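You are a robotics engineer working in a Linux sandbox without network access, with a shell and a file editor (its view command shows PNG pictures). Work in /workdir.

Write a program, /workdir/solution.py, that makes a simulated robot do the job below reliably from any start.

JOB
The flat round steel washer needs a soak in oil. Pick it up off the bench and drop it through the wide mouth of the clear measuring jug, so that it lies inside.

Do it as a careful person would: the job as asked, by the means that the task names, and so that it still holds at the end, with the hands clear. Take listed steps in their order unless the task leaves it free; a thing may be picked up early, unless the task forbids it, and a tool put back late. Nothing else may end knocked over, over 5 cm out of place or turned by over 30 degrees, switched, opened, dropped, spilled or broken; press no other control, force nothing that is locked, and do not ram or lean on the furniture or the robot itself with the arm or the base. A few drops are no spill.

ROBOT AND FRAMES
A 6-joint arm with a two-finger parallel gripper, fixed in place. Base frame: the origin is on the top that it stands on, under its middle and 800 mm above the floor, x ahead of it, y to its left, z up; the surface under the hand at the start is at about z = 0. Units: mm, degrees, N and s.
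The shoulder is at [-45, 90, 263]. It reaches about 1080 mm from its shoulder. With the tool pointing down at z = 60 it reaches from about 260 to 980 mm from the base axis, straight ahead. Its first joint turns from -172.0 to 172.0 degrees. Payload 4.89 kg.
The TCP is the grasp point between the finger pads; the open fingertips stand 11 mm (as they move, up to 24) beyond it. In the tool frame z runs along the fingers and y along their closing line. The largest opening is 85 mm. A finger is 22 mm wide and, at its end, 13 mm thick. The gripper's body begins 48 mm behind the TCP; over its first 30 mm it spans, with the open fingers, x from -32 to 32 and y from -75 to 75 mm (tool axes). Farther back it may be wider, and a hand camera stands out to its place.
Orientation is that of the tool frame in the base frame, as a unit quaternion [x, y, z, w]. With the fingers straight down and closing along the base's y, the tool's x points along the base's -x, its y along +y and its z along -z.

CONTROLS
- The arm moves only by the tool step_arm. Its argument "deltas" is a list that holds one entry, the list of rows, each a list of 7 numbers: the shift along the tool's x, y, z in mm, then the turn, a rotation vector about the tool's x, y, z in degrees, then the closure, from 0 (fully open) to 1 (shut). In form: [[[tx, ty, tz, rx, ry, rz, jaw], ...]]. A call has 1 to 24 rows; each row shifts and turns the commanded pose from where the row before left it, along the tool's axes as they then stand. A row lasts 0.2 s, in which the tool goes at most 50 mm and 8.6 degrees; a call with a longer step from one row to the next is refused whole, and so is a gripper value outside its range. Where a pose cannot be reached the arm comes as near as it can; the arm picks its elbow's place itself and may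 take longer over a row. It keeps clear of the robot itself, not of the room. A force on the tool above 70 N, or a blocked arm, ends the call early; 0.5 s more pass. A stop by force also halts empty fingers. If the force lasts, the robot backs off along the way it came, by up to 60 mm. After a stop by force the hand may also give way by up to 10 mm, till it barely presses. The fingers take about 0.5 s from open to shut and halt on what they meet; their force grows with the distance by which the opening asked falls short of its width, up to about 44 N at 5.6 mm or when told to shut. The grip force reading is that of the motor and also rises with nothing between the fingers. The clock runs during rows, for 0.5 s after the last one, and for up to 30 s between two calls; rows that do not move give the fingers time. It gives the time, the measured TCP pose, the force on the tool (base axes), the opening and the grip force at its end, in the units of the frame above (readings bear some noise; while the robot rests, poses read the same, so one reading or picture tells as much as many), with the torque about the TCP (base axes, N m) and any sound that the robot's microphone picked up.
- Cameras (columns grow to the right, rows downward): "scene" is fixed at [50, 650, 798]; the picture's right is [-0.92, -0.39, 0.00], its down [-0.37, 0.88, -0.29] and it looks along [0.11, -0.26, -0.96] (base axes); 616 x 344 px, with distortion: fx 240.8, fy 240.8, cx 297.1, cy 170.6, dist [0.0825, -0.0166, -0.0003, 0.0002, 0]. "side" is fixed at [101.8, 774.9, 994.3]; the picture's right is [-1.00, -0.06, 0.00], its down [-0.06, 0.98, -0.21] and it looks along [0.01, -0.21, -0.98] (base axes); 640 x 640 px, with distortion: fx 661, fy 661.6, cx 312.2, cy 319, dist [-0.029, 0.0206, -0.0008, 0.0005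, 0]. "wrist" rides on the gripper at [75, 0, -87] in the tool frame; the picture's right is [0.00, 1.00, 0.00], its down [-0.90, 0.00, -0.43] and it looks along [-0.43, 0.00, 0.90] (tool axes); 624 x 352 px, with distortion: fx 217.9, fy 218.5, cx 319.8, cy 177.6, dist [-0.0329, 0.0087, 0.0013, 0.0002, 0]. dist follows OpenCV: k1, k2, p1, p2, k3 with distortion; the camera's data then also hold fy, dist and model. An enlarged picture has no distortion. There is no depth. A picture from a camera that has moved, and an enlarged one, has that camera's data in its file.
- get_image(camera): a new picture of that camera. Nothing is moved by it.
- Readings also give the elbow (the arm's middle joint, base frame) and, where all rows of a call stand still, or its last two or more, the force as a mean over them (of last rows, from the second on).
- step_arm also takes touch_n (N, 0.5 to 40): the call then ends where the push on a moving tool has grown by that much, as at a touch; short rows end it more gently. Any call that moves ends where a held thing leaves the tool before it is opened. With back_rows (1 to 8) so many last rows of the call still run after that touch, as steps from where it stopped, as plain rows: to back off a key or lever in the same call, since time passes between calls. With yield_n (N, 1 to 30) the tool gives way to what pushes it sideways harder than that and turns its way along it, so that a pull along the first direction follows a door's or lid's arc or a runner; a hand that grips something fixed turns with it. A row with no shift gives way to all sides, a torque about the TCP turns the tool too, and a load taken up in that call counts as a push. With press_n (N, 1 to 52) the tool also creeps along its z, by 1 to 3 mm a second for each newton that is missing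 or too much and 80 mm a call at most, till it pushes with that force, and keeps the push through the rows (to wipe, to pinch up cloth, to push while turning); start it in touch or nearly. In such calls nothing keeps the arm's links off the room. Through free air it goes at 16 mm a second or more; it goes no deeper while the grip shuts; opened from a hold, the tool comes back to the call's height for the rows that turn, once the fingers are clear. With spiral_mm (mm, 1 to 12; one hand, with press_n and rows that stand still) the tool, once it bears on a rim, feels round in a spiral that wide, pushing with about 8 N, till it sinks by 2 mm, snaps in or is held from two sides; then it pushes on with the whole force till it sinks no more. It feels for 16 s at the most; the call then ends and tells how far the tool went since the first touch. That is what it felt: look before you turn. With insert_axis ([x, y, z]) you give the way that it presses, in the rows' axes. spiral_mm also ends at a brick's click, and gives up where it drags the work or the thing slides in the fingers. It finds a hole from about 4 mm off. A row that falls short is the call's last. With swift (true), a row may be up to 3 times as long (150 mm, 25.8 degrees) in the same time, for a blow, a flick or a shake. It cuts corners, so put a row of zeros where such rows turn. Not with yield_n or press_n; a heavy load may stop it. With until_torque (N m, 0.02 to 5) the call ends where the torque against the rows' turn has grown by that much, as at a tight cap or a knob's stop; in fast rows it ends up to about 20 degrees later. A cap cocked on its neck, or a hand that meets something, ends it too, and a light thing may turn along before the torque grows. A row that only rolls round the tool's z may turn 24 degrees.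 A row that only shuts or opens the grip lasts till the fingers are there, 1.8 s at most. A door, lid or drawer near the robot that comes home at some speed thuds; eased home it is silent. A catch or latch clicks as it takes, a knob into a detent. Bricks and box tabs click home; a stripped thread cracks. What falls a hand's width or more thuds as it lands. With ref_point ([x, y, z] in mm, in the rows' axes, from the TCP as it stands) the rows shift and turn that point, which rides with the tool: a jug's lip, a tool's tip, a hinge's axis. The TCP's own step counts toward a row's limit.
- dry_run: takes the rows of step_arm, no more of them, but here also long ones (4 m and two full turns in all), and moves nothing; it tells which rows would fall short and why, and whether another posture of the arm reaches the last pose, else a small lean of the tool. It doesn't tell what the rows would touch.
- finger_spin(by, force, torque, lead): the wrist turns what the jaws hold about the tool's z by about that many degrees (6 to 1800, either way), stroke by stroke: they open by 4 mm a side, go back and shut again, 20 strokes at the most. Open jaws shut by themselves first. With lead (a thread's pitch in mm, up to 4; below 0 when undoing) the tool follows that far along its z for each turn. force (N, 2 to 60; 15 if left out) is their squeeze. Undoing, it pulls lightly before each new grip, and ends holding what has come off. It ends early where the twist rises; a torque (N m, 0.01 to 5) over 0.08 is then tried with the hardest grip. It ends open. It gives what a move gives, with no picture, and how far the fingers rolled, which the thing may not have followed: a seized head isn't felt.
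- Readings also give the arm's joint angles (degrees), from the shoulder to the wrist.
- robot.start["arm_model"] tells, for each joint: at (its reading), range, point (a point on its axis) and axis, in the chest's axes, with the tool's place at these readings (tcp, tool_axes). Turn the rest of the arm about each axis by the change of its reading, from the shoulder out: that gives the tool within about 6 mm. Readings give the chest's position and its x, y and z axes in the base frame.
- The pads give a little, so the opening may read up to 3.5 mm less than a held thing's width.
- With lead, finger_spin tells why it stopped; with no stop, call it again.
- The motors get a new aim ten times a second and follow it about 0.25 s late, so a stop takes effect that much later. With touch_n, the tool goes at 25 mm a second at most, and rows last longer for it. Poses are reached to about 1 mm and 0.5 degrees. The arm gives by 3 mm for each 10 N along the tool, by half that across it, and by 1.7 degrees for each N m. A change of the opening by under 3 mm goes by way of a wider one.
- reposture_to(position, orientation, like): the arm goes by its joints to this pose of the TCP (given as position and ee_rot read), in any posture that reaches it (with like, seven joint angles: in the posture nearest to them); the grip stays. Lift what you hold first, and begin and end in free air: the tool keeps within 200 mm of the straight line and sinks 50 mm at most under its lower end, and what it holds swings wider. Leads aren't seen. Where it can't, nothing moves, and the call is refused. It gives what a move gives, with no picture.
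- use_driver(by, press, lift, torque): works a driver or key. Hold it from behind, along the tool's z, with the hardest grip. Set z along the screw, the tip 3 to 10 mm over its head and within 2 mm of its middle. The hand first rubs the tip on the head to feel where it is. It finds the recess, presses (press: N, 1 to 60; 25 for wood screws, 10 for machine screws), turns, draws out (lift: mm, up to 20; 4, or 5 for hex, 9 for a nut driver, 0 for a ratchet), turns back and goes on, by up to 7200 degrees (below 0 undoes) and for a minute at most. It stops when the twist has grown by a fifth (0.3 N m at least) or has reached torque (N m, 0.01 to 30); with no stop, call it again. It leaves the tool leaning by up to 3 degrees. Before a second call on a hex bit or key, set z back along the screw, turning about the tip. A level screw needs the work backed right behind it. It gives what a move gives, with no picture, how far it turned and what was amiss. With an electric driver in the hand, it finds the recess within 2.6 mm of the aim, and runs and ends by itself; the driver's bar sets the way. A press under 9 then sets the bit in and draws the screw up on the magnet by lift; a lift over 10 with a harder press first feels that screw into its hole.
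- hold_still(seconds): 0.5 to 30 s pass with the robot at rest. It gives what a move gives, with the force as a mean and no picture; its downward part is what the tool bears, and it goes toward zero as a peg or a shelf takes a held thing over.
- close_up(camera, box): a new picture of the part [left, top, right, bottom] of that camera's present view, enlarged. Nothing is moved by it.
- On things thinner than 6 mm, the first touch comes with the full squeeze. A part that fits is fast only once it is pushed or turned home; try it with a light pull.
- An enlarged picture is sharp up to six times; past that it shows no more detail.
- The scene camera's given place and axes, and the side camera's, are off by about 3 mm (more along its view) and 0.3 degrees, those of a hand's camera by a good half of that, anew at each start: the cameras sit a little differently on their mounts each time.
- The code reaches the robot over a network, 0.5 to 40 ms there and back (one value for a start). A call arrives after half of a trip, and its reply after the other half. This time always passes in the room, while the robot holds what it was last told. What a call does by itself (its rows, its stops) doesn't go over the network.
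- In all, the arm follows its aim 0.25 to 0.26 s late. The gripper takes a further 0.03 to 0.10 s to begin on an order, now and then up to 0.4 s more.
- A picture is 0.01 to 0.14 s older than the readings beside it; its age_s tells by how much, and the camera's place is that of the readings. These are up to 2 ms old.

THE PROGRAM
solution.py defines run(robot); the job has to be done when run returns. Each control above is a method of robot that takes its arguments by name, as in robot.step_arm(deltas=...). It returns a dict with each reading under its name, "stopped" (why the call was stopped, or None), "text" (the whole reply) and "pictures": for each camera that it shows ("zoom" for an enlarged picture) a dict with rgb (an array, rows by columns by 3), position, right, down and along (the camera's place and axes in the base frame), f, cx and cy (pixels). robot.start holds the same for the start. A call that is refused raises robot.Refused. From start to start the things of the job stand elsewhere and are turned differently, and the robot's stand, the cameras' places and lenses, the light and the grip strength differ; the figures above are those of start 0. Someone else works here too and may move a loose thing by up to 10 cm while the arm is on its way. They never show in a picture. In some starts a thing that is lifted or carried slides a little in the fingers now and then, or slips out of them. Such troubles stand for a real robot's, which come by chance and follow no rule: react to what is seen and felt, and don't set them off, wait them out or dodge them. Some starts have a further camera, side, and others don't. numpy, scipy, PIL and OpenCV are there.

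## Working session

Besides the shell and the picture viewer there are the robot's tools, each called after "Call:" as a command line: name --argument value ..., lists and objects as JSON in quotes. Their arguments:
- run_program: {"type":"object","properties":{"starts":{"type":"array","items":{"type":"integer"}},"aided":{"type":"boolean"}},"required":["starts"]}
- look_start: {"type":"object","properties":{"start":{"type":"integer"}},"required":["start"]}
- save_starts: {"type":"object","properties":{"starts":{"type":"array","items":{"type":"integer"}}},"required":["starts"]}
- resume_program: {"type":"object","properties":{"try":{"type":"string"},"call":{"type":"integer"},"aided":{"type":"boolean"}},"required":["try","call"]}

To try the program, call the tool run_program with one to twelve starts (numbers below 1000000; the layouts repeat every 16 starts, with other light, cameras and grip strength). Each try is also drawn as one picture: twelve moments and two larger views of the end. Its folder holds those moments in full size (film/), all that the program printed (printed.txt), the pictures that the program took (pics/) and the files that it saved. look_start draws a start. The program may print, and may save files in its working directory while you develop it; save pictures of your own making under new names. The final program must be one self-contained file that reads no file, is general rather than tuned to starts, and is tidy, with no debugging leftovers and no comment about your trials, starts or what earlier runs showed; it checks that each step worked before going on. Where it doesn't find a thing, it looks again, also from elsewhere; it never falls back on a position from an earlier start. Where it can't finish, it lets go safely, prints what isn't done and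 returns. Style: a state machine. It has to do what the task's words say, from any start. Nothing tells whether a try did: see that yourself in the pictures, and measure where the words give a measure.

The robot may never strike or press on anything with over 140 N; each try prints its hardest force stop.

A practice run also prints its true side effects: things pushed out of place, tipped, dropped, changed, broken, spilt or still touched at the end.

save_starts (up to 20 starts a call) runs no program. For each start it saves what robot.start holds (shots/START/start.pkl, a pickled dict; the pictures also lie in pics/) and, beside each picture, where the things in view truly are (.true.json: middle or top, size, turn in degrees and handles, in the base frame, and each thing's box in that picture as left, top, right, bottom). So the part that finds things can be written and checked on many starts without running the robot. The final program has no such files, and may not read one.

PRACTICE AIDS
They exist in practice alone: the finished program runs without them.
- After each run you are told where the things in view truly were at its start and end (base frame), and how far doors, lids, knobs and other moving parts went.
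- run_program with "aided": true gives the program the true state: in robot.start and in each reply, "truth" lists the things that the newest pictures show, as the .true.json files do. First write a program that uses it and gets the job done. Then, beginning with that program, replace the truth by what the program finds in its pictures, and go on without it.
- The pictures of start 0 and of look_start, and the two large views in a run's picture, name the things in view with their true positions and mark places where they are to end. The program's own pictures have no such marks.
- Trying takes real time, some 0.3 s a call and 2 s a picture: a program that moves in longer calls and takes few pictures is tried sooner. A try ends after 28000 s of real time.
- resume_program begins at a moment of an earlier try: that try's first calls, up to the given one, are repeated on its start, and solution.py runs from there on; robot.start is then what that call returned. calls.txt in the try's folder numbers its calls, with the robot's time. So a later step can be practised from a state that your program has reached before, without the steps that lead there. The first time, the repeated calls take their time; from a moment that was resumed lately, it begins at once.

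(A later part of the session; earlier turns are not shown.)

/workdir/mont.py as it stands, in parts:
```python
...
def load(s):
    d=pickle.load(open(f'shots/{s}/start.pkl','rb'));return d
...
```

Call:
run_program --starts '[182,183,184,185,186,187,188,189,190,191,192,193]'

```text
start 182: the program ran to its end; ended at 60 s after 48 calls; force stops 0; side effects: none; picture: runs/071_start182/film.png
truly, at the start (base frame, mm): washer middle [30.0, 850.0, 1.0], turned 91.0 degrees; measuring jug middle [305.0, 821.0, 73.0], turned 107.0 degrees; red nest clamp middle [310.0, 121.0, 222.0], turned to 95.0 degrees (shut -2.0, open 95.0); bench scale tare button middle [472.0, 238.0, 19.0], slid to -0.0 (shut 0.0, open 2.0); lid thumb screw middle [315.0, 485.0, 69.0], turned -94.0 degrees; bench scale middle [560.0, 300.0, 9.0], turned -90.0 degrees
truly, at the end (base frame, mm): washer middle [313.0, 808.0, 5.0], turned 92.0 degrees; measuring jug middle [305.0, 821.0, 73.0], turned 107.0 degrees; lid thumb screw middle [327.0, 647.0, 69.0], turned -94.0 degrees; lid thumb screw middle [466.0, 896.0, 69.0], turned -66.0 degrees; lid thumb screw middle [215.0, 655.0, 69.0], turned -94.0 degrees; lid thumb screw middle [532.0, 748.0, 69.0], turned -66.0 degrees; module lid middle [550.0, 845.0, 70.0], turned -66.0 degrees; module lid middle [265.0, 570.0, 70.0], turned -94.0 degrees; electronic module middle [539.0, 840.0, 30.0], turned -66.0 degrees; lid thumb screw middle [568.0, 942.0, 69.0], turned -66.0 degrees; electronic module middle [253.0, 571.0, 30.0], turned -94.0 degrees; lid thumb screw middle [634.0, 794.0, 69.0], turned -66.0 degrees; lid thumb screw middle [315.0, 485.0, 69.0], turned -94.0 degrees; lid thumb screw middle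 [204.0, 493.0, 69.0], turned -94.0 degrees; bolt middle [40.0, 604.0, 9.0], turned -90.0 degrees
truly, parts that move: red nest clamp turns from -2 (shut) to 95 (open) degrees: 95 at the start, 95 to 95 on the way, 95 at the end; bench scale tare button slides from 0 (shut) to 2 (open) mm: -0 at the start, -0 to -0 on the way, -0 at the end; left bench drawer slides from 0 (shut) to 360 (open) mm: 0 at the start, 0 to 0 on the way, 0 at the end
Done: the washer lies in the jug.

start 183: the program ran to its end; ended at 143 s after 117 calls; force stops 0; side effects: none; picture: runs/071_start183/film.png
truly, at the start (base frame, mm): washer middle [-15.0, 719.0, 1.0], turned 38.0 degrees; measuring jug middle [167.0, 782.0, 73.0], turned -66.0 degrees; lid thumb screw middle [204.0, 443.0, 69.0], turned -94.0 degrees; lid thumb screw middle [215.0, 605.0, 69.0], turned -94.0 degrees; module lid middle [265.0, 520.0, 70.0], turned -94.0 degrees; bolt middle [-90.0, 500.0, 9.0], turned -90.0 degrees; lid thumb screw middle [315.0, 435.0, 69.0], turned -94.0 degrees; electronic module middle [253.0, 521.0, 30.0], turned -94.0 degrees; lid thumb screw middle [327.0, 597.0, 69.0], turned -94.0 degrees
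truly, at the end (base frame, mm): washer middle [164.0, 794.0, 5.0], turned 118.0 degrees; measuring jug middle [167.0, 782.0, 73.0], turned -66.0 degrees; lid thumb screw middle [215.0, 605.0, 69.0], turned -94.0 degrees; lid thumb screw middle [327.0, 597.0, 69.0], turned -94.0 degrees; module lid middle [265.0, 520.0, 70.0], turned -94.0 degrees; lid thumb screw middle [466.0, 846.0, 69.0], turned -66.0 degrees; electronic module middle [253.0, 521.0, 30.0], turned -94.0 degrees; lid thumb screw middle [204.0, 443.0, 69.0], turned -94.0 degrees; lid thumb screw middle [532.0, 698.0, 69.0], turned -66.0 degrees; module lid middle [550.0, 795.0, 70.0], turned -66.0 degrees; lid thumb screw middle [315.0, 435.0, 69.0], turned -94.0 degrees
truly, parts that move: left bench drawer slides from 0 (shut) to 360 (open) mm: 0 at the start, 0 to 0 on the way, 0 at the end
Done: the washer lies in the jug.

start 184: the program ran to its end; ended at 52 s after 41 calls; force stops 0; side effects: none; picture: runs/071_start184/film.png
truly, at the start (base frame, mm): washer middle [149.0, 861.0, 1.0], turned 104.0 degrees; measuring jug middle [231.0, 707.0, 73.0], turned 9.0 degrees; lid thumb screw middle [215.0, 605.0, 69.0], turned -94.0 degrees; module lid middle [265.0, 520.0, 70.0], turned -94.0 degrees; lid thumb screw middle [204.0, 443.0, 69.0], turned -94.0 degrees; lid thumb screw middle [327.0, 597.0, 69.0], turned -94.0 degrees; lid thumb screw middle [315.0, 435.0, 69.0], turned -94.0 degrees; electronic module middle [253.0, 521.0, 30.0], turned -94.0 degrees; bolt middle [40.0, 600.0, 9.0], turned -90.0 degrees
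truly, at the end (base frame, mm): washer middle [219.0, 704.0, 5.0], turned 105.0 degrees; measuring jug middle [231.0, 707.0, 73.0], turned 9.0 degrees; lid thumb screw middle [215.0, 605.0, 69.0], turned -94.0 degrees; lid thumb screw middle [327.0, 597.0, 69.0], turned -94.0 degrees; module lid middle [265.0, 520.0, 70.0], turned -94.0 degrees; electronic module middle [253.0, 521.0, 30.0], turned -94.0 degrees; lid thumb screw middle [204.0, 443.0, 69.0], turned -94.0 degrees; bolt middle [40.0, 600.0, 9.0], turned -90.0 degrees; lid thumb screw middle [466.0, 846.0, 69.0], turned -66.0 degrees; lid thumb screw middle [315.0, 435.0, 69.0], turned -94.0 degrees; lid thumb screw middle [532.0, 698.0, 69.0], turned -66.0 degrees; module lid middle [550.0, 795.0, 70.0], turned -66.0 degrees; electronic module middle [539.0, 790.0, 30.0], turned -66.0 degrees
truly, parts that move: left bench drawer slides from 0 (shut) to 360 (open) mm: 0 at the start, 0 to 0 on the way, 0 at the end
Done: the washer lies in the jug.

start 185: the program ran to its end; ended at 83 s after 67 calls; force stops 0; side effects: none; picture: runs/071_start185/film.png
truly, at the start (base frame, mm): washer middle [81.0, 663.0, 1.0], turned -71.0 degrees; measuring jug middle [265.0, 669.0, 73.0], turned 178.0 degrees; lid thumb screw middle [315.0, 385.0, 69.0], turned -94.0 degrees; lid thumb screw middle [327.0, 547.0, 69.0], turned -94.0 degrees; module lid middle [265.0, 470.0, 70.0], turned -94.0 degrees; lid thumb screw middle [204.0, 393.0, 69.0], turned -94.0 degrees; ink pad middle [510.0, 385.0, 8.0], turned -90.0 degrees; red nest clamp middle [310.0, 21.0, 222.0], turned to 95.0 degrees (shut -2.0, open 95.0)
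truly, at the end (base frame, mm): washer middle [280.0, 668.0, 5.0], turned -73.0 degrees; measuring jug middle [265.0, 669.0, 73.0], turned 178.0 degrees; lid thumb screw middle [327.0, 547.0, 69.0], turned -94.0 degrees; lid thumb screw middle [215.0, 555.0, 69.0], turned -94.0 degrees; module lid middle [265.0, 470.0, 70.0], turned -94.0 degrees; lid thumb screw middle [466.0, 796.0, 69.0], turned -66.0 degrees; lid thumb screw middle [532.0, 648.0, 69.0], turned -66.0 degrees; electronic module middle [253.0, 471.0, 30.0], turned -94.0 degrees; module lid middle [550.0, 745.0, 70.0], turned -66.0 degrees; lid thumb screw middle [315.0, 385.0, 69.0], turned -94.0 degrees; lid thumb screw middle [204.0, 393.0, 69.0], turned -94.0 degrees; electronic module middle [539.0, 740.0, 30.0], turned -66.0 degrees; lid thumb screw middle [568.0, 842.0, 69.0], turned -66.0 degrees; lid thumb screw middle [634.0, 694.0, 69.0], turned -66.0 degrees
truly, parts that move: red nest clamp turns from -2 (shut) to 95 (open) degrees: 95 at the start, 95 to 95 on the way, 95 at the end; left bench drawer slides from 0 (shut) to 360 (open) mm: 0 at the start, 0 to 0 on the way, 0 at the end
Done: the washer lies in the jug.

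start 186: the program ran to its end; ended at 103 s after 69 calls; force stops 0; side effects: none; picture: runs/071_start186/film.png
truly, at the start (base frame, mm): washer middle [-1.0, 431.0, 1.0], turned -114.0 degrees; measuring jug middle [143.0, 914.0, 73.0], turned 135.0 degrees; lid thumb screw middle [154.0, 443.0, 69.0], turned -94.0 degrees; bolt middle [-48.0, 500.0, 9.0], turned -90.0 degrees
truly, at the end (base frame, mm): washer middle [154.0, 906.0, 5.0], turned -113.0 degrees; measuring jug middle [143.0, 914.0, 73.0], turned 135.0 degrees; lid thumb screw middle [416.0, 846.0, 69.0], turned -66.0 degrees; lid thumb screw middle [165.0, 605.0, 69.0], turned -94.0 degrees; lid thumb screw middle [277.0, 597.0, 69.0], turned -94.0 degrees; lid thumb screw middle [518.0, 892.0, 69.0], turned -66.0 degrees; module lid middle [500.0, 795.0, 70.0], turned -66.0 degrees; lid thumb screw middle [482.0, 698.0, 69.0], turned -66.0 degrees
truly, parts that move: left bench drawer slides from 0 (shut) to 360 (open) mm: 0 at the start, 0 to 0 on the way, 0 at the end; red nest clamp turns from -2 (shut) to 95 (open) degrees: 95 at the start, 95 to 95 on the way, 95 at the end; contact pins slides from 0 (shut) to 2 (open) mm: -0 at the start, -0 to -0 on the way, -0 at the end
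Done: the washer lies in the jug.

start 187: the program ran to its end; ended at 66 s after 45 calls; force stops 0; side effects: none; picture: runs/071_start187/film.png
truly, at the start (base frame, mm): washer middle [104.0, 520.0, 1.0], turned 120.0 degrees; measuring jug middle [213.0, 784.0, 73.0], turned -57.0 degrees; lid thumb screw middle [315.0, 485.0, 69.0], turned -94.0 degrees; red nest clamp middle [310.0, 121.0, 222.0], turned to 95.0 degrees (shut -2.0, open 95.0); lid thumb screw middle [204.0, 493.0, 69.0], turned -94.0 degrees; module lid middle [265.0, 570.0, 70.0], turned -94.0 degrees; lid thumb screw middle [327.0, 647.0, 69.0], turned -94.0 degrees; ink pad middle [510.0, 485.0, 8.0], turned -90.0 degrees; electronic module middle [253.0, 571.0, 30.0], turned -94.0 degrees; bench scale tare button middle [472.0, 238.0, 19.0], slid to -0.0 (shut 0.0, open 2.0); lid thumb screw middle [215.0, 655.0, 69.0], turned -94.0 degrees; bench scale middle [560.0, 300.0, 9.0], turned -90.0 degrees
truly, at the end (base frame, mm): washer middle [173.0, 807.0, 5.0], turned 134.0 degrees; measuring jug middle [213.0, 784.0, 73.0], turned -57.0 degrees; lid thumb screw middle [215.0, 655.0, 69.0], turned -94.0 degrees; lid thumb screw middle [327.0, 647.0, 69.0], turned -94.0 degrees; module lid middle [265.0, 570.0, 70.0], turned -94.0 degrees; electronic module middle [253.0, 571.0, 30.0], turned -94.0 degrees; lid thumb screw middle [204.0, 493.0, 69.0], turned -94.0 degrees; lid thumb screw middle [466.0, 896.0, 69.0], turned -66.0 degrees; lid thumb screw middle [315.0, 485.0, 69.0], turned -94.0 degrees; lid thumb screw middle [532.0, 748.0, 69.0], turned -66.0 degrees; bolt middle [40.0, 490.0, 9.0], turned -90.0 degrees; module lid middle [550.0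, 845.0, 70.0], turned -66.0 degrees
truly, parts that move: red nest clamp turns from -2 (shut) to 95 (open) degrees: 95 at the start, 95 to 95 on the way, 95 at the end; bench scale tare button slides from 0 (shut) to 2 (open) mm: -0 at the start, -0 to -0 on the way, -0 at the end; left bench drawer slides from 0 (shut) to 360 (open) mm: 0 at the start, 0 to 0 on the way, 0 at the end
Done: the washer lies in the jug.

start 188: the program ran to its end; ended at 73 s after 47 calls; force stops 0; side effects: none; picture: runs/071_start188/film.png
truly, at the start (base frame, mm): washer middle [230.0, 318.0, 1.0], turned -64.0 degrees; measuring jug middle [682.0, 366.0, 73.0], turned -140.0 degrees; lid thumb screw middle [457.0, 170.0, 69.0], turned -139.0 degrees; lid thumb screw middle [579.0, 276.0, 69.0], turned -139.0 degrees; bolt middle [320.0, 387.0, 9.0], turned -135.0 degrees; module lid middle [555.0, 180.0, 70.0], turned -139.0 degrees; lid thumb screw middle [531.0, 85.0, 69.0], turned -139.0 degrees; electronic module middle [547.0, 189.0, 30.0], turned -139.0 degrees; lid thumb screw middle [653.0, 191.0, 69.0], turned -139.0 degrees
truly, at the end (base frame, mm): washer middle [692.0, 373.0, 5.0], turned -61.0 degrees; measuring jug middle [682.0, 366.0, 73.0], turned -140.0 degrees; lid thumb screw middle [579.0, 276.0, 69.0], turned -139.0 degrees; lid thumb screw middle [653.0, 191.0, 69.0], turned -139.0 degrees; module lid middle [555.0, 180.0, 70.0], turned -139.0 degrees; lid thumb screw middle [928.0, 269.0, 69.0], turned -111.0 degrees; electronic module middle [547.0, 189.0, 30.0], turned -139.0 degrees; lid thumb screw middle [870.0, 118.0, 69.0], turned -111.0 degrees; lid thumb screw middle [531.0, 85.0, 69.0], turned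 -139.0 degrees; module lid middle [951.0, 173.0, 70.0], turned -111.0 degrees; electronic module middle [940.0, 178.0, 30.0], turned -111.0 degrees; lid thumb screw middle [1032.0, 229.0, 69.0], turned -111.0 degrees
truly, parts that move: left bench drawer slides from 0 (shut) to 360 (open) mm: 0 at the start, 0 to 0 on the way, 0 at the end
Done: the washer lies in the jug.

start 189: the program ran to its end; ended at 59 s after 46 calls; force stops 0; side effects: none; picture: runs/071_start189/film.png
truly, at the start (base frame, mm): washer middle [131.0, 721.0, 1.0], turned -1.0 degrees; measuring jug middle [179.0, 880.0, 73.0], turned 126.0 degrees; red nest clamp middle [310.0, 71.0, 222.0], turned to 95.0 degrees (shut -2.0, open 95.0); lid thumb screw middle [315.0, 435.0, 69.0], turned -94.0 degrees; bench scale tare button middle [472.0, 188.0, 19.0], slid to -0.0 (shut 0.0, open 2.0); contact pins middle [310.0, 230.0, 16.0], slid to -0.0 (shut 0.0, open 2.0); bench scale middle [560.0, 250.0, 9.0], turned -90.0 degrees; ink pad middle [510.0, 435.0, 8.0], turned -90.0 degrees; lid thumb screw middle [204.0, 443.0, 69.0], turned -94.0 degrees; module lid middle [265.0, 520.0, 70.0], turned -94.0 degrees; lid thumb screw middle [327.0, 597.0, 69.0], turned -94.0 degrees; electronic module middle [253.0, 521.0, 30.0], turned -94.0 degrees
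truly, at the end (base frame, mm): washer middle [187.0, 870.0, 5.0], turned -8.0 degrees; measuring jug middle [179.0, 880.0, 73.0], turned 126.0 degrees; lid thumb screw middle [215.0, 605.0, 69.0], turned -94.0 degrees; lid thumb screw middle [466.0, 846.0, 69.0], turned -66.0 degrees; lid thumb screw middle [327.0, 597.0, 69.0], turned -94.0 degrees; module lid middle [265.0, 520.0, 70.0], turned -94.0 degrees; module lid middle [550.0, 795.0, 70.0], turned -66.0 degrees; lid thumb screw middle [568.0, 892.0, 69.0], turned -66.0 degrees; lid thumb screw middle [532.0, 698.0, 69.0], turned -66.0 degrees
truly, parts that move: red nest clamp turns from -2 (shut) to 95 (open) degrees: 95 at the start, 95 to 95 on the way, 95 at the end; bench scale tare button slides from 0 (shut) to 2 (open) mm: -0 at the start, -0 to -0 on the way, -0 at the end; contact pins slides from 0 (shut) to 2 (open) mm: -0 at the start, -0 to -0 on the way, -0 at the end; left bench drawer slides from 0 (shut) to 360 (open) mm: 0 at the start, 0 to 0 on the way, 0 at the end
Done: the washer lies in the jug.

start 190: the program ran to its end; ended at 98 s after 74 calls; force stops 0; side effects: none; picture: runs/071_start190/film.png
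truly, at the start (base frame, mm): washer middle [17.0, 536.0, 1.0], turned -84.0 degrees; measuring jug middle [151.0, 895.0, 73.0], turned -134.0 degrees; red nest clamp middle [260.0, 71.0, 222.0], turned to 95.0 degrees (shut -2.0, open 95.0); lid thumb screw middle [265.0, 435.0, 69.0], turned -94.0 degrees; lid thumb screw middle [154.0, 443.0, 69.0], turned -94.0 degrees; module lid middle [215.0, 520.0, 70.0], turned -94.0 degrees
truly, at the end (base frame, mm): washer middle [163.0, 911.0, 5.0], turned -98.0 degrees; measuring jug middle [151.0, 895.0, 73.0], turned -134.0 degrees; lid thumb screw middle [416.0, 846.0, 69.0], turned -66.0 degrees; lid thumb screw middle [165.0, 605.0, 69.0], turned -94.0 degrees; lid thumb screw middle [277.0, 597.0, 69.0], turned -94.0 degrees; lid thumb screw middle [518.0, 892.0, 69.0], turned -66.0 degrees; module lid middle [500.0, 795.0, 70.0], turned -66.0 degrees; lid thumb screw middle [482.0, 698.0, 69.0], turned -66.0 degrees; electronic module middle [489.0, 790.0, 30.0], turned -66.0 degrees
truly, parts that move: red nest clamp turns from -2 (shut) to 95 (open) degrees: 95 at the start, 95 to 95 on the way, 95 at the end; left bench drawer slides from 0 (shut) to 360 (open) mm: 0 at the start, 0 to 0 on the way, 0 at the end
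Done: the washer lies in the jug.

start 191: the program ran to its end; ended at 122 s after 81 calls; force stops 0; side effects: none; picture: runs/071_start191/film.png
truly, at the start (base frame, mm): washer middle [409.0, 503.0, 1.0], turned -33.0 degrees; measuring jug middle [809.0, 376.0, 73.0], turned -167.0 degrees
truly, at the end (base frame, mm): washer middle [823.0, 378.0, 5.0], turned -34.0 degrees; measuring jug middle [809.0, 376.0, 73.0], turned -167.0 degrees; lid thumb screw middle [892.0, 234.0, 69.0], turned -111.0 degrees; lid thumb screw middle [997.0, 194.0, 69.0], turned -111.0 degrees; module lid middle [916.0, 138.0, 70.0], turned -111.0 degrees; lid thumb screw middle [834.0, 82.0, 69.0], turned -111.0 degrees; electronic module middle [904.0, 142.0, 30.0], turned -111.0 degrees; lid thumb screw middle [618.0, 156.0, 69.0], turned -139.0 degrees; lid thumb screw middle [544.0, 240.0, 69.0], turned -139.0 degrees; lid thumb screw middle [939.0, 42.0, 69.0], turned -111.0 degrees; module lid middle [520.0, 145.0, 70.0], turned -139.0 degrees
truly, parts that move: left bench drawer slides from 0 (shut) to 360 (open) mm: 0 at the start, 0 to 0 on the way, 0 at the end
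Done: the washer lies in the jug.

start 192: the program ran to its end; ended at 58 s after 48 calls; force stops 0; side effects: none; picture: runs/071_start192/film.png
truly, at the start (base frame, mm): washer middle [-4.0, 626.0, 1.0], turned 160.0 degrees; measuring jug middle [220.0, 818.0, 73.0], turned 12.0 degrees; bolt middle [75.0, 550.0, 9.0], turned -90.0 degrees
truly, at the end (base frame, mm): washer middle [212.0, 816.0, 5.0], turned 155.0 degrees; measuring jug middle [220.0, 818.0, 73.0], turned 12.0 degrees; lid thumb screw middle [215.0, 655.0, 69.0], turned -94.0 degrees; lid thumb screw middle [327.0, 647.0, 69.0], turned -94.0 degrees; module lid middle [265.0, 570.0, 70.0], turned -94.0 degrees; lid thumb screw middle [466.0, 896.0, 69.0], turned -66.0 degrees; electronic module middle [253.0, 571.0, 30.0], turned -94.0 degrees; lid thumb screw middle [204.0, 493.0, 69.0], turned -94.0 degrees; lid thumb screw middle [532.0, 748.0, 69.0], turned -66.0 degrees; module lid middle [550.0, 845.0, 70.0], turned -66.0 degrees; lid thumb screw middle [315.0, 485.0, 69.0], turned -94.0 degrees; bolt middle [75.0, 550.0, 9.0], turned -90.0 degrees; electronic module middle [539.0, 840.0, 30.0], turned -66.0 degrees; lid thumb screw middle [568.0, 942.0, 69.0], turned -66.0 degrees
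truly, parts that move: left bench drawer slides from 0 (shut) to 360 (open) mm: 0 at the start, 0 to 0 on the way, 0 at the end
Done: the washer lies in the jug.

start 193: the program ran to its end; ended at 51 s after 43 calls; force stops 0; side effects: none; picture: runs/071_start193/film.png
truly, at the start (base frame, mm): washer middle [-20.0, 744.0, 1.0], turned 11.0 degrees; measuring jug middle [118.0, 785.0, 73.0], turned -114.0 degrees; bolt middle [-10.0, 571.0, 9.0], turned -90.0 degrees
truly, at the end (base frame, mm): washer middle [125.0, 800.0, 5.0], turned 13.0 degrees; measuring jug middle [118.0, 785.0, 73.0], turned -114.0 degrees; lid thumb screw middle [165.0, 555.0, 69.0], turned -94.0 degrees; lid thumb screw middle [416.0, 796.0, 69.0], turned -66.0 degrees; lid thumb screw middle [277.0, 547.0, 69.0], turned -94.0 degrees; bolt middle [-10.0, 571.0, 9.0], turned -90.0 degrees; module lid middle [215.0, 470.0, 70.0], turned -94.0 degrees; electronic module middle [203.0, 471.0, 30.0], turned -94.0 degrees; module lid middle [500.0, 745.0, 70.0], turned -66.0 degrees; lid thumb screw middle [482.0, 648.0, 69.0], turned -66.0 degrees
truly, parts that move: left bench drawer slides from 0 (shut) to 360 (open) mm: 0 at the start, 0 to 0 on the way, 0 at the end
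Done: the washer lies in the jug.
```

```bash
cd /workdir; python3 - <<'E'
import glob,json,re
for d in sorted(glob.glob('runs/07[01]_start*')):
    zs=[json.load(open(f))['position'][2] for f in sorted(glob.glob(d+'/pics/*_wrist.json'))[1:]]
    seq=''.join('g' if z<200 else 'd' if z<290 else 'L' if z<400 else 'S' for z in zs)
    calls=[l.split()[-1] for l in open(d+'/calls.txt')]
    print(d[9:],seq,'hold_still',calls.count('hold_still'))
E
```

```text
start170 SLLLgLgdL hold_still 0
start171 SLLLgLgL hold_still 2
start172 SLLLgLLgLgLgLgdL hold_still 1
start173 SLLgLLgLgdL hold_still 0
start174 SLLLgLgdL hold_still 0
start175 SLLLgdL hold_still 0
start176 SLLLgLgLgdL hold_still 1
start177 SLLgdL hold_still 0
start178 SLLLgdL hold_still 0
start179 SLLLgLLgdL hold_still 0
start180 SLLLgdL hold_still 0
start181 SLLLgdL hold_still 0
start182 SLLLgdL hold_still 0
start183 SLLgLgLgLgLgdL hold_still 1
start184 SLLgdL hold_still 0
start185 SLLgLgdL hold_still 0
start186 SLLLgLLgdL hold_still 0
start187 SLLLgL hold_still 1
start188 SLLLgdL hold_still 0
start189 SLLgdL hold_still 0
start190 SLLLgLLgdL hold_still 0
start191 SLLLgLgLgdL hold_still 0
start192 SLLLgdL hold_still 0
start193 SLLgdL hold_still 0
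```

```bash
cd /workdir && md5sum solution.py main.py main_v13.py && wc -l solution.py && ls runs | tail -30 && cat runs/071_start187/calls.txt && cat runs/071_start187/printed.txt
```

```text
7776d5153d34895dc88809bc79d2dd4d  solution.py
7776d5153d34895dc88809bc79d2dd4d  main.py
7776d5153d34895dc88809bc79d2dd4d  main_v13.py
785 solution.py
069_start10
069_start12
069_start17
069_start4
069_start5
069_start9
070_start170
070_start171
070_start172
070_start173
070_start174
070_start175
070_start176
070_start177
070_start178
070_start179
070_start180
070_start181
071_start182
071_start183
071_start184
071_start185
071_start186
071_start187
071_start188
071_start189
071_start190
071_start191
071_start192
071_start193
1 0.0 s get_image
2 0.4 s close_up
3 2.4 s close_up
4 2.6 s close_up
5 2.9 s close_up
6 3.2 s get_image
7 5.0 s close_up
8 9.1 s step_arm
9 11.0 s step_arm
10 11.0 s get_image
11 11.0 s close_up
12 12.6 s step_arm
13 12.6 s get_image
14 15.0 s step_arm
15 15.0 s get_image
16 15.1 s close_up
17 15.4 s close_up
18 18.7 s step_arm
19 19.8 s step_arm
20 25.1 s step_arm
21 26.0 s step_arm
22 26.0 s get_image
23 26.1 s close_up
24 28.3 s step_arm
25 30.4 s step_arm
26 31.1 s step_arm
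27 32.1 s step_arm
28 33.0 s step_arm
29 35.2 s step_arm
30 36.8 s step_arm
31 38.3 s step_arm
32 43.6 s step_arm
33 48.9 s step_arm
34 49.6 s step_arm
35 52.8 s step_arm
36 58.0 s step_arm
37 59.1 s hold_still
38 60.0 s step_arm
39 61.1 s step_arm
40 64.0 s step_arm
41 64.0 s get_image
42 64.2 s close_up
43 64.6 s close_up
44 65.6 s step_arm
45 66.3 s step_arm
Done: the washer lies in the jug.
```

View /workdir/runs/071_start187/film.png

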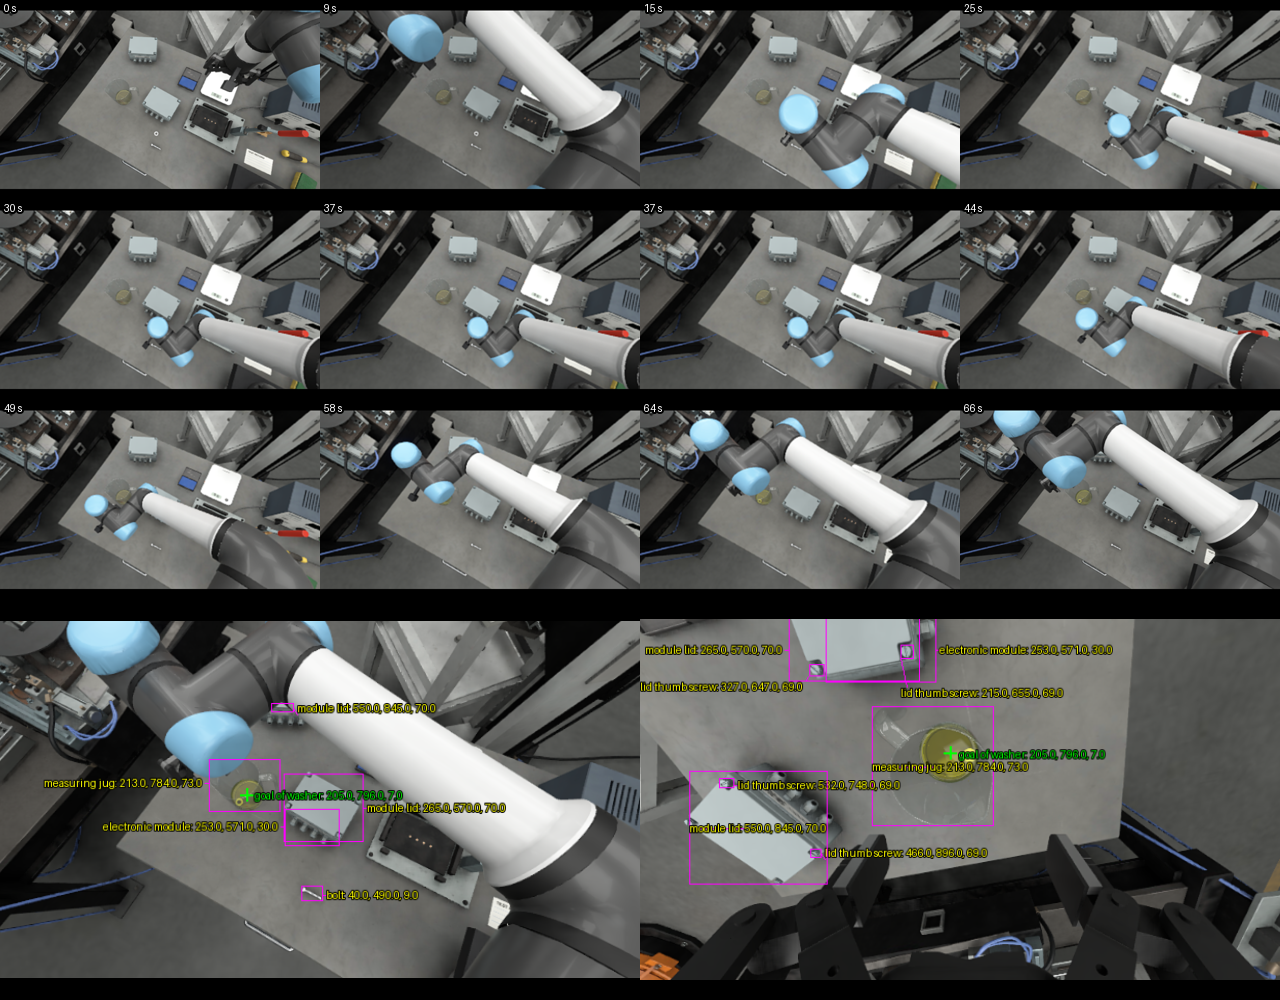

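```bash
cd /workdir && sed -n 1,420p solution.py
```

```text
"""Pick the steel washer off the bench and drop it into the jug of oil.

Lengths are in mm and angles in degrees, in the robot's base frame. A pose is
[x, y, z, yaw, lean x, lean y]: the TCP, the hand's turn about its own axis,
and the way and the angle by which the hand leans from upright.
"""
from collections import namedtuple

import cv2
import numpy as np
from scipy import ndimage, sparse, spatial
from scipy.spatial.transform import Rotation

# A thing is known by a round mark: the washer by its bright face, the clear
# jug by the yellow disc of its oil. The mark is sought at height z, in steps
# of "grain", and is taken if its likeness is over "sure". So many twelfths
# of it may be "hidden", in the whole picture and in the close-up.
Mark = namedtuple("Mark", "radius hole margin z shade grain hidden sure")
WASHER = Mark(12.0, 6.3, 5.0, 2.5, "bright", 1.5, (0, 4), 0.72)
TUCKED_WASHER = WASHER._replace(hidden=(4, 4), sure=0.75)
OIL = Mark(47.0, 0.0, 16.0, 9.0, "yellow", 4.0, (0, 0), 0.70)

# The jug's sizes.
FOOT_R, RIM_R, RIM_Z = 48.0, 60.0, 145.0
HANDLE_R, HANDLE_Z = 92.0, 135.0
# Balls that cover the jug's spout and handle: distance from its axis towards
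# the handle, height, and radius.
JUG_PARTS = np.array([[-60, 135, 13], [75, HANDLE_Z, 12]]
                     + [[HANDLE_R, z, 12] for z in range(40, 140, 15)], float)

# The hand: its openings, and its sizes from the TCP.
WIDE, ROOMY, READY, LOOSE, SNUG = 85.0, 46.0, 36.0, 32.0, 27.0
SQUEEZES = (23.0, 22.2, 21.4, 20.5)
TIP, FINGER_HALF, WRIST = 24.0, 11.0, 250.0
# Balls that cover it: x, y, z in the tool frame, and radius.
HAND = np.array(
    [[x, side * y, z, r] for side in (-1, 1) for x, y, z, r in (
        (0, 22, 13, 11), (0, 28, -8, 14), (-8, 36, -32, 13), (8, 36, -32, 13),
        (-19, 0, -60, 14), (19, 0, -60, 14), (-16, 36, -60, 16),
        (16, 36, -60, 16), (0, 16, -105, 38), (0, 0, -150, 45),
        (-36, 14, -88, 17), (-36, 14, -116, 17), (55, 12, -95, 22),
        (82, 12, -90, 22))], float)

# How near to the base and how far from it the wrist can go, by the TCP's height.
REACH_Z = (60, 185, 260, 420)
REACH_IN = (355, 360, 390, 430)
REACH_OUT = (912, 898, 875, 808)

# Heights of the TCP.
SWEEP_Z, LOOK_Z, OVER_RIM_Z, RELEASE_Z = 420.0, 260.0, 186.0, 140.0
HIGH_CARRY_Z, LOW_CARRY_Z = 125.0, 59.0

# Kinds of grip, from the plainest: the hand's lean, and how far off the
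# washer's middle the fingers may stand.
SLIGHT, STEEP = 16.0, 30.0
GRIP_KINDS = ((0.0, [0]), (0.0, [-6, 6]), (SLIGHT, [0]), (STEEP, [0]))

# Ways to look for the washer: the hand's twist from straight out, and its lean.
UPRIGHT_LOOKS = ((0, 0.0), (120, 0.0), (-120, 0.0))
SLANTED_LOOKS = ((-75, STEEP), (0, STEEP), (75, STEEP), (150, STEEP))

# Laying flat a washer that stands on its rim: the length of the stroke, and
# by how much it is off square to the washer's face at each attempt.
BRUSH_LENGTH = 32.0
BRUSH_TWISTS = (0, 30, -30, 55, -55)

AIMS = (1.5, 3.5, -0.5)  # past the washer's seen middle; the next after a miss
SLIDE_LENGTH = 32.0      # how far the fingers slide in under an overhang
PULL_LENGTH = 80.0       # how far a hemmed-in washer is slid into the open
LIFT_DISTANCE = 145.0    # from the jug's axis, where the washer is raised
BOUNCES = (45, 85, 125)  # how far it may jump if it slips there
GUARD_N = 4.0            # the touch that halts a careful move
NUDGE_N = 12.0           # the touch that halts sliding in
FIRM_N = 4.0             # the grip force that is enough for the washer
MAX_TRIES, MAX_SLIDES = 30, 2


# ---------------------------------------------------------------- geometry

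def length(vectors):
    return np.linalg.norm(vectors, axis=-1)


def bearing(point):
    return np.degrees(np.arctan2(point[1], point[0]))


def heading(angle):
    return np.array([np.cos(np.radians(angle)), np.sin(np.radians(angle))])


def at_height(points, z):
    points = np.asarray(points, float)[..., :2]
    return np.concatenate([points, np.full(points.shape[:-1] + (1,), z)], -1)


def grid(centre, span, cell):
    steps = np.arange(-span, span + cell / 2, cell)
    return np.dstack(np.meshgrid(centre[0] + steps, centre[1] + steps))


def shortfall(value, wanted):
    """By which fraction a value stays under what is wanted."""
    return np.maximum(0.0, 1.0 - value / wanted)


def tilt(lean):
    return Rotation.from_rotvec([-lean[1], lean[0], 0.0], degrees=True)


def turn_of(pose):
    upright = Rotation.from_euler("yz", [180.0, pose[3]], degrees=True)
    return tilt(pose[4:]) * upright


def shifted(pose, shift):
    return np.concatenate([pose[:3] + shift, pose[3:]])


def drawn_back(pose, z):
    """The pose drawn back along the fingers, up to a height."""
    up = turn_of(pose).apply([0, 0, -1])
    return shifted(pose, up * (z - pose[2]) / up[2])


def overreach(pose):
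    """How much too far out the wrist is for the arm; below 0 if too far in."""
    wrist = length((pose[:3] + turn_of(pose).apply([0, 0, -WRIST]))[:2])
    near, far = (np.interp(pose[2], REACH_Z, limit) for limit in (REACH_IN, REACH_OUT))
    return wrist - np.clip(wrist, near, far)


def within_reach(pose):
    return shifted(pose, at_height(-overreach(pose) * heading(bearing(pose)), 0.0))


def above(point, z, yaw=None):
    """A pose over a point, upright unless the arm needs a lean to get there."""
    out = bearing(point)
    pose = np.array([*point[:2], z, out if yaw is None else yaw, 0.0, 0.0])
    lean = np.clip(np.degrees(overreach(pose) / WRIST), -SLIGHT, SLIGHT)
    pose[4:] = -lean * heading(out)
    return within_reach(pose)


def grip_pose(washer, yaw, lean, aim):
    """Fingertips on the bench beside the washer. The hand leans towards its
    camera, and then pinches with the lower corners of its fingers."""
    pose = np.array([0.0, 0.0, 0.0, yaw, *(-lean * heading(yaw))])
    corner = [FINGER_HALF if lean else 0.0, 0.0, TIP]
    spot = washer + aim * heading(yaw)
    return shifted(pose, at_height(spot, 0.0) - turn_of(pose).apply(corner))


def hand_balls(pose):
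    return pose[:3] + turn_of(pose).apply(HAND[:, :3])


def jug_gap(pose, jug, handle):
    """The least distance between the hand and the jug."""
    balls = hand_balls(pose)
    wall = np.interp(balls[:, 2], [0.0, RIM_Z], [FOOT_R, RIM_R])
    beside = length(balls[:, :2] - jug) - wall
    over = balls[:, 2] - RIM_Z
    gaps = np.where(over > 0, np.hypot(np.maximum(beside, 0), over), beside)
    parts = np.column_stack([jug + JUG_PARTS[:, :1] * handle, JUG_PARTS[:, 1]])
    to_parts = spatial.distance.cdist(balls, parts) - JUG_PARTS[:, 2]
    return np.min(np.minimum(gaps, to_parts.min(axis=1)) - HAND[:, 3])


# ------------------------------------------------------------------ vision

def project(picture, points):
    """Columns, rows and depths of points; unseen ones land far outside."""
    rays = points - np.asarray(picture["position"])
    depth = np.maximum(rays @ picture["along"], 1.0)
    x, y = rays @ picture["right"] / depth, rays @ picture["down"] / depth
    r2 = x * x + y * y
    dist = picture.get("dist")
    k1, k2, p1, p2, k3 = np.zeros(5) if dist is None else dist
    radial = 1 + r2 * (k1 + r2 * (k2 + r2 * k3))
    u = x * radial + 2 * p1 * x * y + p2 * (r2 + 2 * x * x)
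    v = y * radial + 2 * p2 * x * y + p1 * (r2 + 2 * y * y)
    u = picture["cx"] + picture["f"] * u
    v = picture["cy"] + picture.get("fy", picture["f"]) * v
    return np.where(r2 < 3.6, u, -1e4), np.where(r2 < 3.6, v, -1e4), depth


def top_view(picture, points):
    """The picture's colours at a grid of points, and which points it shows."""
    u, v, depth = project(picture, points)
    rgb = picture["rgb"].astype(np.float32)
    seen = (u >= 0) & (u < rgb.shape[1]) & (v >= 0) & (v < rgb.shape[0])
    pixel = np.median(depth[seen] if seen.any() else depth) / picture["f"]
    cell = length(points[0, 1] - points[0, 0])
    if cell > 1.5 * pixel:
        rgb = cv2.GaussianBlur(rgb, (0, 0), 0.4 * cell / pixel)
    view = cv2.remap(rgb, u.astype(np.float32), v.astype(np.float32),
                     cv2.INTER_LINEAR, borderMode=cv2.BORDER_REPLICATE)
    return view.astype(float), seen


def correlation(values, shape, window):
    """How well the values round each cell follow a shape within a window.
    What is too faint to tell from noise counts for little."""
    window = window / window.sum()
    shape = shape - np.sum(shape * window)
    shape /= np.sqrt(np.sum(shape * shape * window))
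    spread = cv2.filter2D(values ** 2, -1, window) - cv2.filter2D(values, -1, window) ** 2
    return cv2.filter2D(values, -1, shape * window) / np.sqrt(np.abs(spread) + 0.03 ** 2)


def find_marks(picture, mark, centre, span, cell, hidden):
    """Places within a span of the centre that look like the mark but for
    some hidden twelfths, as (likeness, place), best first."""
    extent = mark.radius + mark.margin
    places = grid(centre, span + extent, cell)
    view, seen = top_view(picture, at_height(places, mark.z))
    if not seen.any():
        return []
    if mark.shade == "bright":
        shade = np.log(view.mean(axis=2) + 10)
    else:
        shade = np.log((view[..., :2].mean(axis=2) + 10) / (view[..., 2] + 10))
        shade = np.maximum(shade, np.median(shade[seen]) - 0.05)

    n = int(extent / cell)
    y, x = cell * np.mgrid[-n:n + 1, -n:n + 1]
    r = np.hypot(x, y)
    shape = 1 + np.tanh((mark.radius - r) / cell)
    if mark.hole:
        shape *= 1 + np.tanh((r - mark.hole) / cell)
    windows = [(r <= extent) * 1.0]
    if hidden:
        windows = [windows[0] * (x * dx + y * dy > 0.92 * r) * (r > 2) / (r + 0.1)
                   for dx, dy in heading(np.arange(0, 360, 30)).T]
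    parts = [correlation(shade, shape, window) for window in windows]
    likeness = np.sort(parts, axis=0)[hidden:].mean(axis=0)
    shown = ndimage.uniform_filter(seen * 1.0, int(2 * mark.radius / cell))
    likeness[(shown < 0.95) | (length(places - centre) > span)] = 0
    peaks = (likeness == ndimage.maximum_filter(likeness, n)) & (likeness > 0.45)
    found = zip(likeness[peaks], places[peaks])
    return sorted(found, key=lambda hit: -hit[0])


def find_glint(pictures, bench, centre, span, cell=2.0):
    """The place and the lengthwise bearing of a lone glint on the bare bench:
    so the washer looks from above when it stands on its rim."""
    places = grid(centre, span, cell)
    details = []
    for picture in pictures:
        view, seen = top_view(picture, at_height(places, WASHER.radius + 2))
        shade = np.log(view.mean(axis=2) + 10)
        details.append(seen * (shade - cv2.GaussianBlur(shade, (0, 0), 5 / cell)) ** 2)
    detail = np.mean(details, axis=0)
    r = length(grid([0, 0], 30, cell))
    inside, around = (np.sqrt(np.abs(cv2.filter2D(detail, -1, window / window.sum())))
                      for window in (np.exp(-(r / 8) ** 2), 1.0 * (19 < r) * (r < 30)))
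    bare = bench.room(at_height(places, 0.0).reshape(-1, 3)) > 10
    score = (inside / (around + 0.02)).ravel() * bare
    if score.max() < 3.5:
        return None, None
    place = places.reshape(-1, 2)[np.argmax(score)]
    near = length(places - place) < WASHER.radius + 3
    _, axes = np.linalg.eigh(np.cov(places[near].T, aweights=detail[near] ** 0.5))
    return place, bearing(axes[:, -1])


def find_handle(picture, jug):
    """The way in which the jug's handle points: from above it is a bar that
    stands out from the rim."""
    ways = heading(np.arange(360)).T
    radii = np.arange(RIM_R + 8, HANDLE_R + 1, 1.5)
    view, _ = top_view(picture, at_height(jug + radii[:, None] * ways[:, None], HANDLE_Z))
    shade = view.mean(axis=2)
    bars = (ndimage.white_tophat(shade, (19, 1), mode="wrap")
            + ndimage.black_tophat(shade, (19, 1), mode="wrap") / 2)
    bars = ndimage.uniform_filter1d(bars, 13, axis=0, mode="wrap")
    return ways[np.argmax(np.percentile(bars, 20, axis=1))]


class Bench:
    """What is known to be free: all that lies between a camera and a patch
    of bare bench that it saw."""

    def __init__(self):
        self.views = []

    def add(self, picture, things):
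        """Takes in a picture. The bench is the smooth patch that surrounds
        the things, given as (mark, place), and covers what was bare before."""
        blurred = cv2.GaussianBlur(picture["rgb"].astype(np.float32), (0, 0), 1)
        shade = np.log(blurred + 25)
        slope = np.hypot(cv2.Sobel(shade, -1, 1, 0), cv2.Sobel(shade, -1, 0, 1))
        edges = (slope.max(axis=2) > 0.14).astype(np.uint8)
        _, blots, boxes, _ = cv2.connectedComponentsWithStats(edges)
        speck = 8 + 3 * WASHER.radius * picture["f"] / picture["position"][2]
        smooth = (edges == 0) | (boxes[:, 2:4].max(axis=1) < speck)[blots]
        patches, _ = ndimage.label(ndimage.binary_opening(smooth, iterations=3))

        around = [place + size * mark.radius * heading(angle)
                  for mark, place in things for size in (1.6, 2.0, 2.5)
                  for angle in range(0, 360, 10)]
        nearby = at_height(grid(picture["position"], 400, 20), 0.0).reshape(-1, 3)
        bare = np.vstack([at_height(around, 0.0), nearby[self.room(nearby) > 10]])
        u, v, _ = project(picture, bare)
        votes = ndimage.map_coordinates(patches, [v, u], order=0)
        if votes.any():
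            bench = patches == np.bincount(votes[votes > 0]).argmax()
            inside = ndimage.distance_transform_edt(np.pad(bench, 1))[1:-1, 1:-1]
            outside = ndimage.distance_transform_edt(~bench)
            self.views.append((picture, inside - outside))

    def room(self, points):
        """The free distance round each point; below 0 if it may be taken."""
        best = np.full(len(points), -20.0)
        for picture, pixels in self.views:
            u, v, depth = project(picture, points)
            free = ndimage.map_coordinates(pixels, [v, u], order=1, cval=-1e3)
            best = np.maximum(best, free * depth / picture["f"])
        return best

    def open_side(self, place):
        """The mean way from a place to the bare bench round it."""
        ways = np.tile(heading(np.arange(0, 360, 10)).T, (3, 1))
        spots = place + np.repeat([40, 70, 100], 36)[:, None] * ways
        return (self.room(at_height(spots, 0.0)) > 0) @ ways / len(ways)

    def route(self, washer, jug, handle, cell=10.0):
        """A way to a spot beside the jug, over bench where a washer that
        slips can be picked up again."""
        low, high = np.minimum(washer, jug) - 220, np.maximum(washer, jug) + 220
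        axes = np.meshgrid(*(np.arange(a, b, cell) for a, b in zip(low, high)))
        spots = np.vstack([washer, np.dstack(axes).reshape(-1, 2)])
        distance = length(spots - jug)
        risk = (1 + 12 * shortfall(self.room(at_height(spots, 0.0)), 80) ** 2
                + 60 * shortfall(distance, LIFT_DISTANCE - cell)
                + 40 * shortfall(length(spots - jug - HANDLE_R * handle), 85)
                + 0.2 * np.abs(length(spots) - np.clip(length(spots), 410, 860)))
        a, b = spatial.cKDTree(spots).query_pairs(2.3 * cell, output_type="ndarray").T
        effort = (length(spots[a] - spots[b]) + 0.1) * (risk[a] + risk[b]) / 2
        graph = sparse.csr_matrix((effort, (a, b)), shape=(len(spots),) * 2)
        cost, previous = sparse.csgraph.dijkstra(
            graph, directed=False, indices=0, return_predecessors=True)

        ends = np.flatnonzero(np.abs(distance - LIFT_DISTANCE) < cell / 2)
        bounces = np.vstack([far * heading(np.arange(0, 360, 15)).T for far in BOUNCES])
        trapped = [np.mean(self.room(at_height(spot + bounces, 0.0)) < 20)
                   for spot in spots[ends]]
        by_handle = shortfall(length((spots[ends] - jug) / LIFT_DISTANCE - handle), 1.1)
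        cost = cost[ends] + 300 * risk[ends] + 6000 * np.array(trapped) + 500 * by_handle
        way = [ends[np.argmin(cost)]]
        while way[-1] != 0:
            way.append(previous[way[-1]])
        return spots[way[::-1]]


def first_part(route, distance):
    covered = np.cumsum(length(np.diff(route, axis=0, prepend=route[:1])))
    return route[covered <= distance]


# --------------------------------------------------------------------- arm

class Arm:
    def __init__(self, robot):
        self.robot = robot
        self.reading = robot.start
        self.opening = WIDE

    @property
    def pose(self):
        position = self.reading["position"]
        turn = Rotation.from_quat(self.reading["ee_rot"])
        up = turn.apply([0, 0, -1])
        lean = np.degrees(np.arccos(min(up[2], 1.0))) * heading(bearing(up))
        yaw = bearing((tilt(lean).inv() * turn).apply([-1, 0, 0]))
        out = bearing(position)
        return np.array([*position, out + (yaw - out + 180) % 360 - 180, *lean])

    @property
    def holding(self):
        """Whether something as wide as the washer keeps the fingers apart."""
        width, force = self.reading["grip_width"], self.reading["grip_force"]
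        return (self.opening in SQUEEZES and abs(width - 2 * WASHER.radius) < 2.7
                and (force > 0.8 or width > self.opening + 1.2))

    def send(self, rows, **guard):
        """Runs rows that end in an opening; False if they were cut short."""
        rows = [[*map(float, row[:6]), 1 - float(row[6]) / WIDE] for row in rows]
        for first in range(0, len(rows), 24):
            self.reading = self.robot.step_arm(deltas=[rows[first:first + 24]], **guard)
            if self.reading["stopped"] or "out of reach" in self.reading["text"]:
                if self.opening in SQUEEZES:  # emptied fingers take a moment to shut
                    self.reading = self.robot.hold_still(seconds=0.5)
                return False
        return True

    def move(self, *poses, step=35.0, **guard):
        """Goes through the poses; True if it got to the last."""
        poses = np.vstack([self.pose, *poses])
        legs = np.diff(poses, axis=0)
        turning = np.abs(legs[:, 3]) + length(legs[:, 4:])
        times = np.cumsum([0, *np.maximum(length(legs[:, :3]) / step, turning / 8)])
        ticks = np.linspace(0, times[-1], int(times[-1]) + 2)
        way = np.column_stack([np.interp(ticks, times, part) for part in poses.T])
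        rows = []
        for here, there in zip(way, way[1:]):
            back = turn_of(here).inv()
            turn = (back * turn_of(there)).as_rotvec(degrees=True)
            rows.append([*back.apply(there[:3] - here[:3]), *turn, self.opening])
        return self.send(rows, **guard) and length(self.pose[:3] - way[-1, :3]) < 10

    def feel(self, *poses, step=5.0):
        """Moves slowly, and halts at a light touch."""
        return self.move(*poses, step=step, touch_n=GUARD_N)

    def set_opening(self, *openings):
        self.opening = openings[-1]
        self.send([[0, 0, 0, 0, 0, 0, opening] for opening in openings])
```

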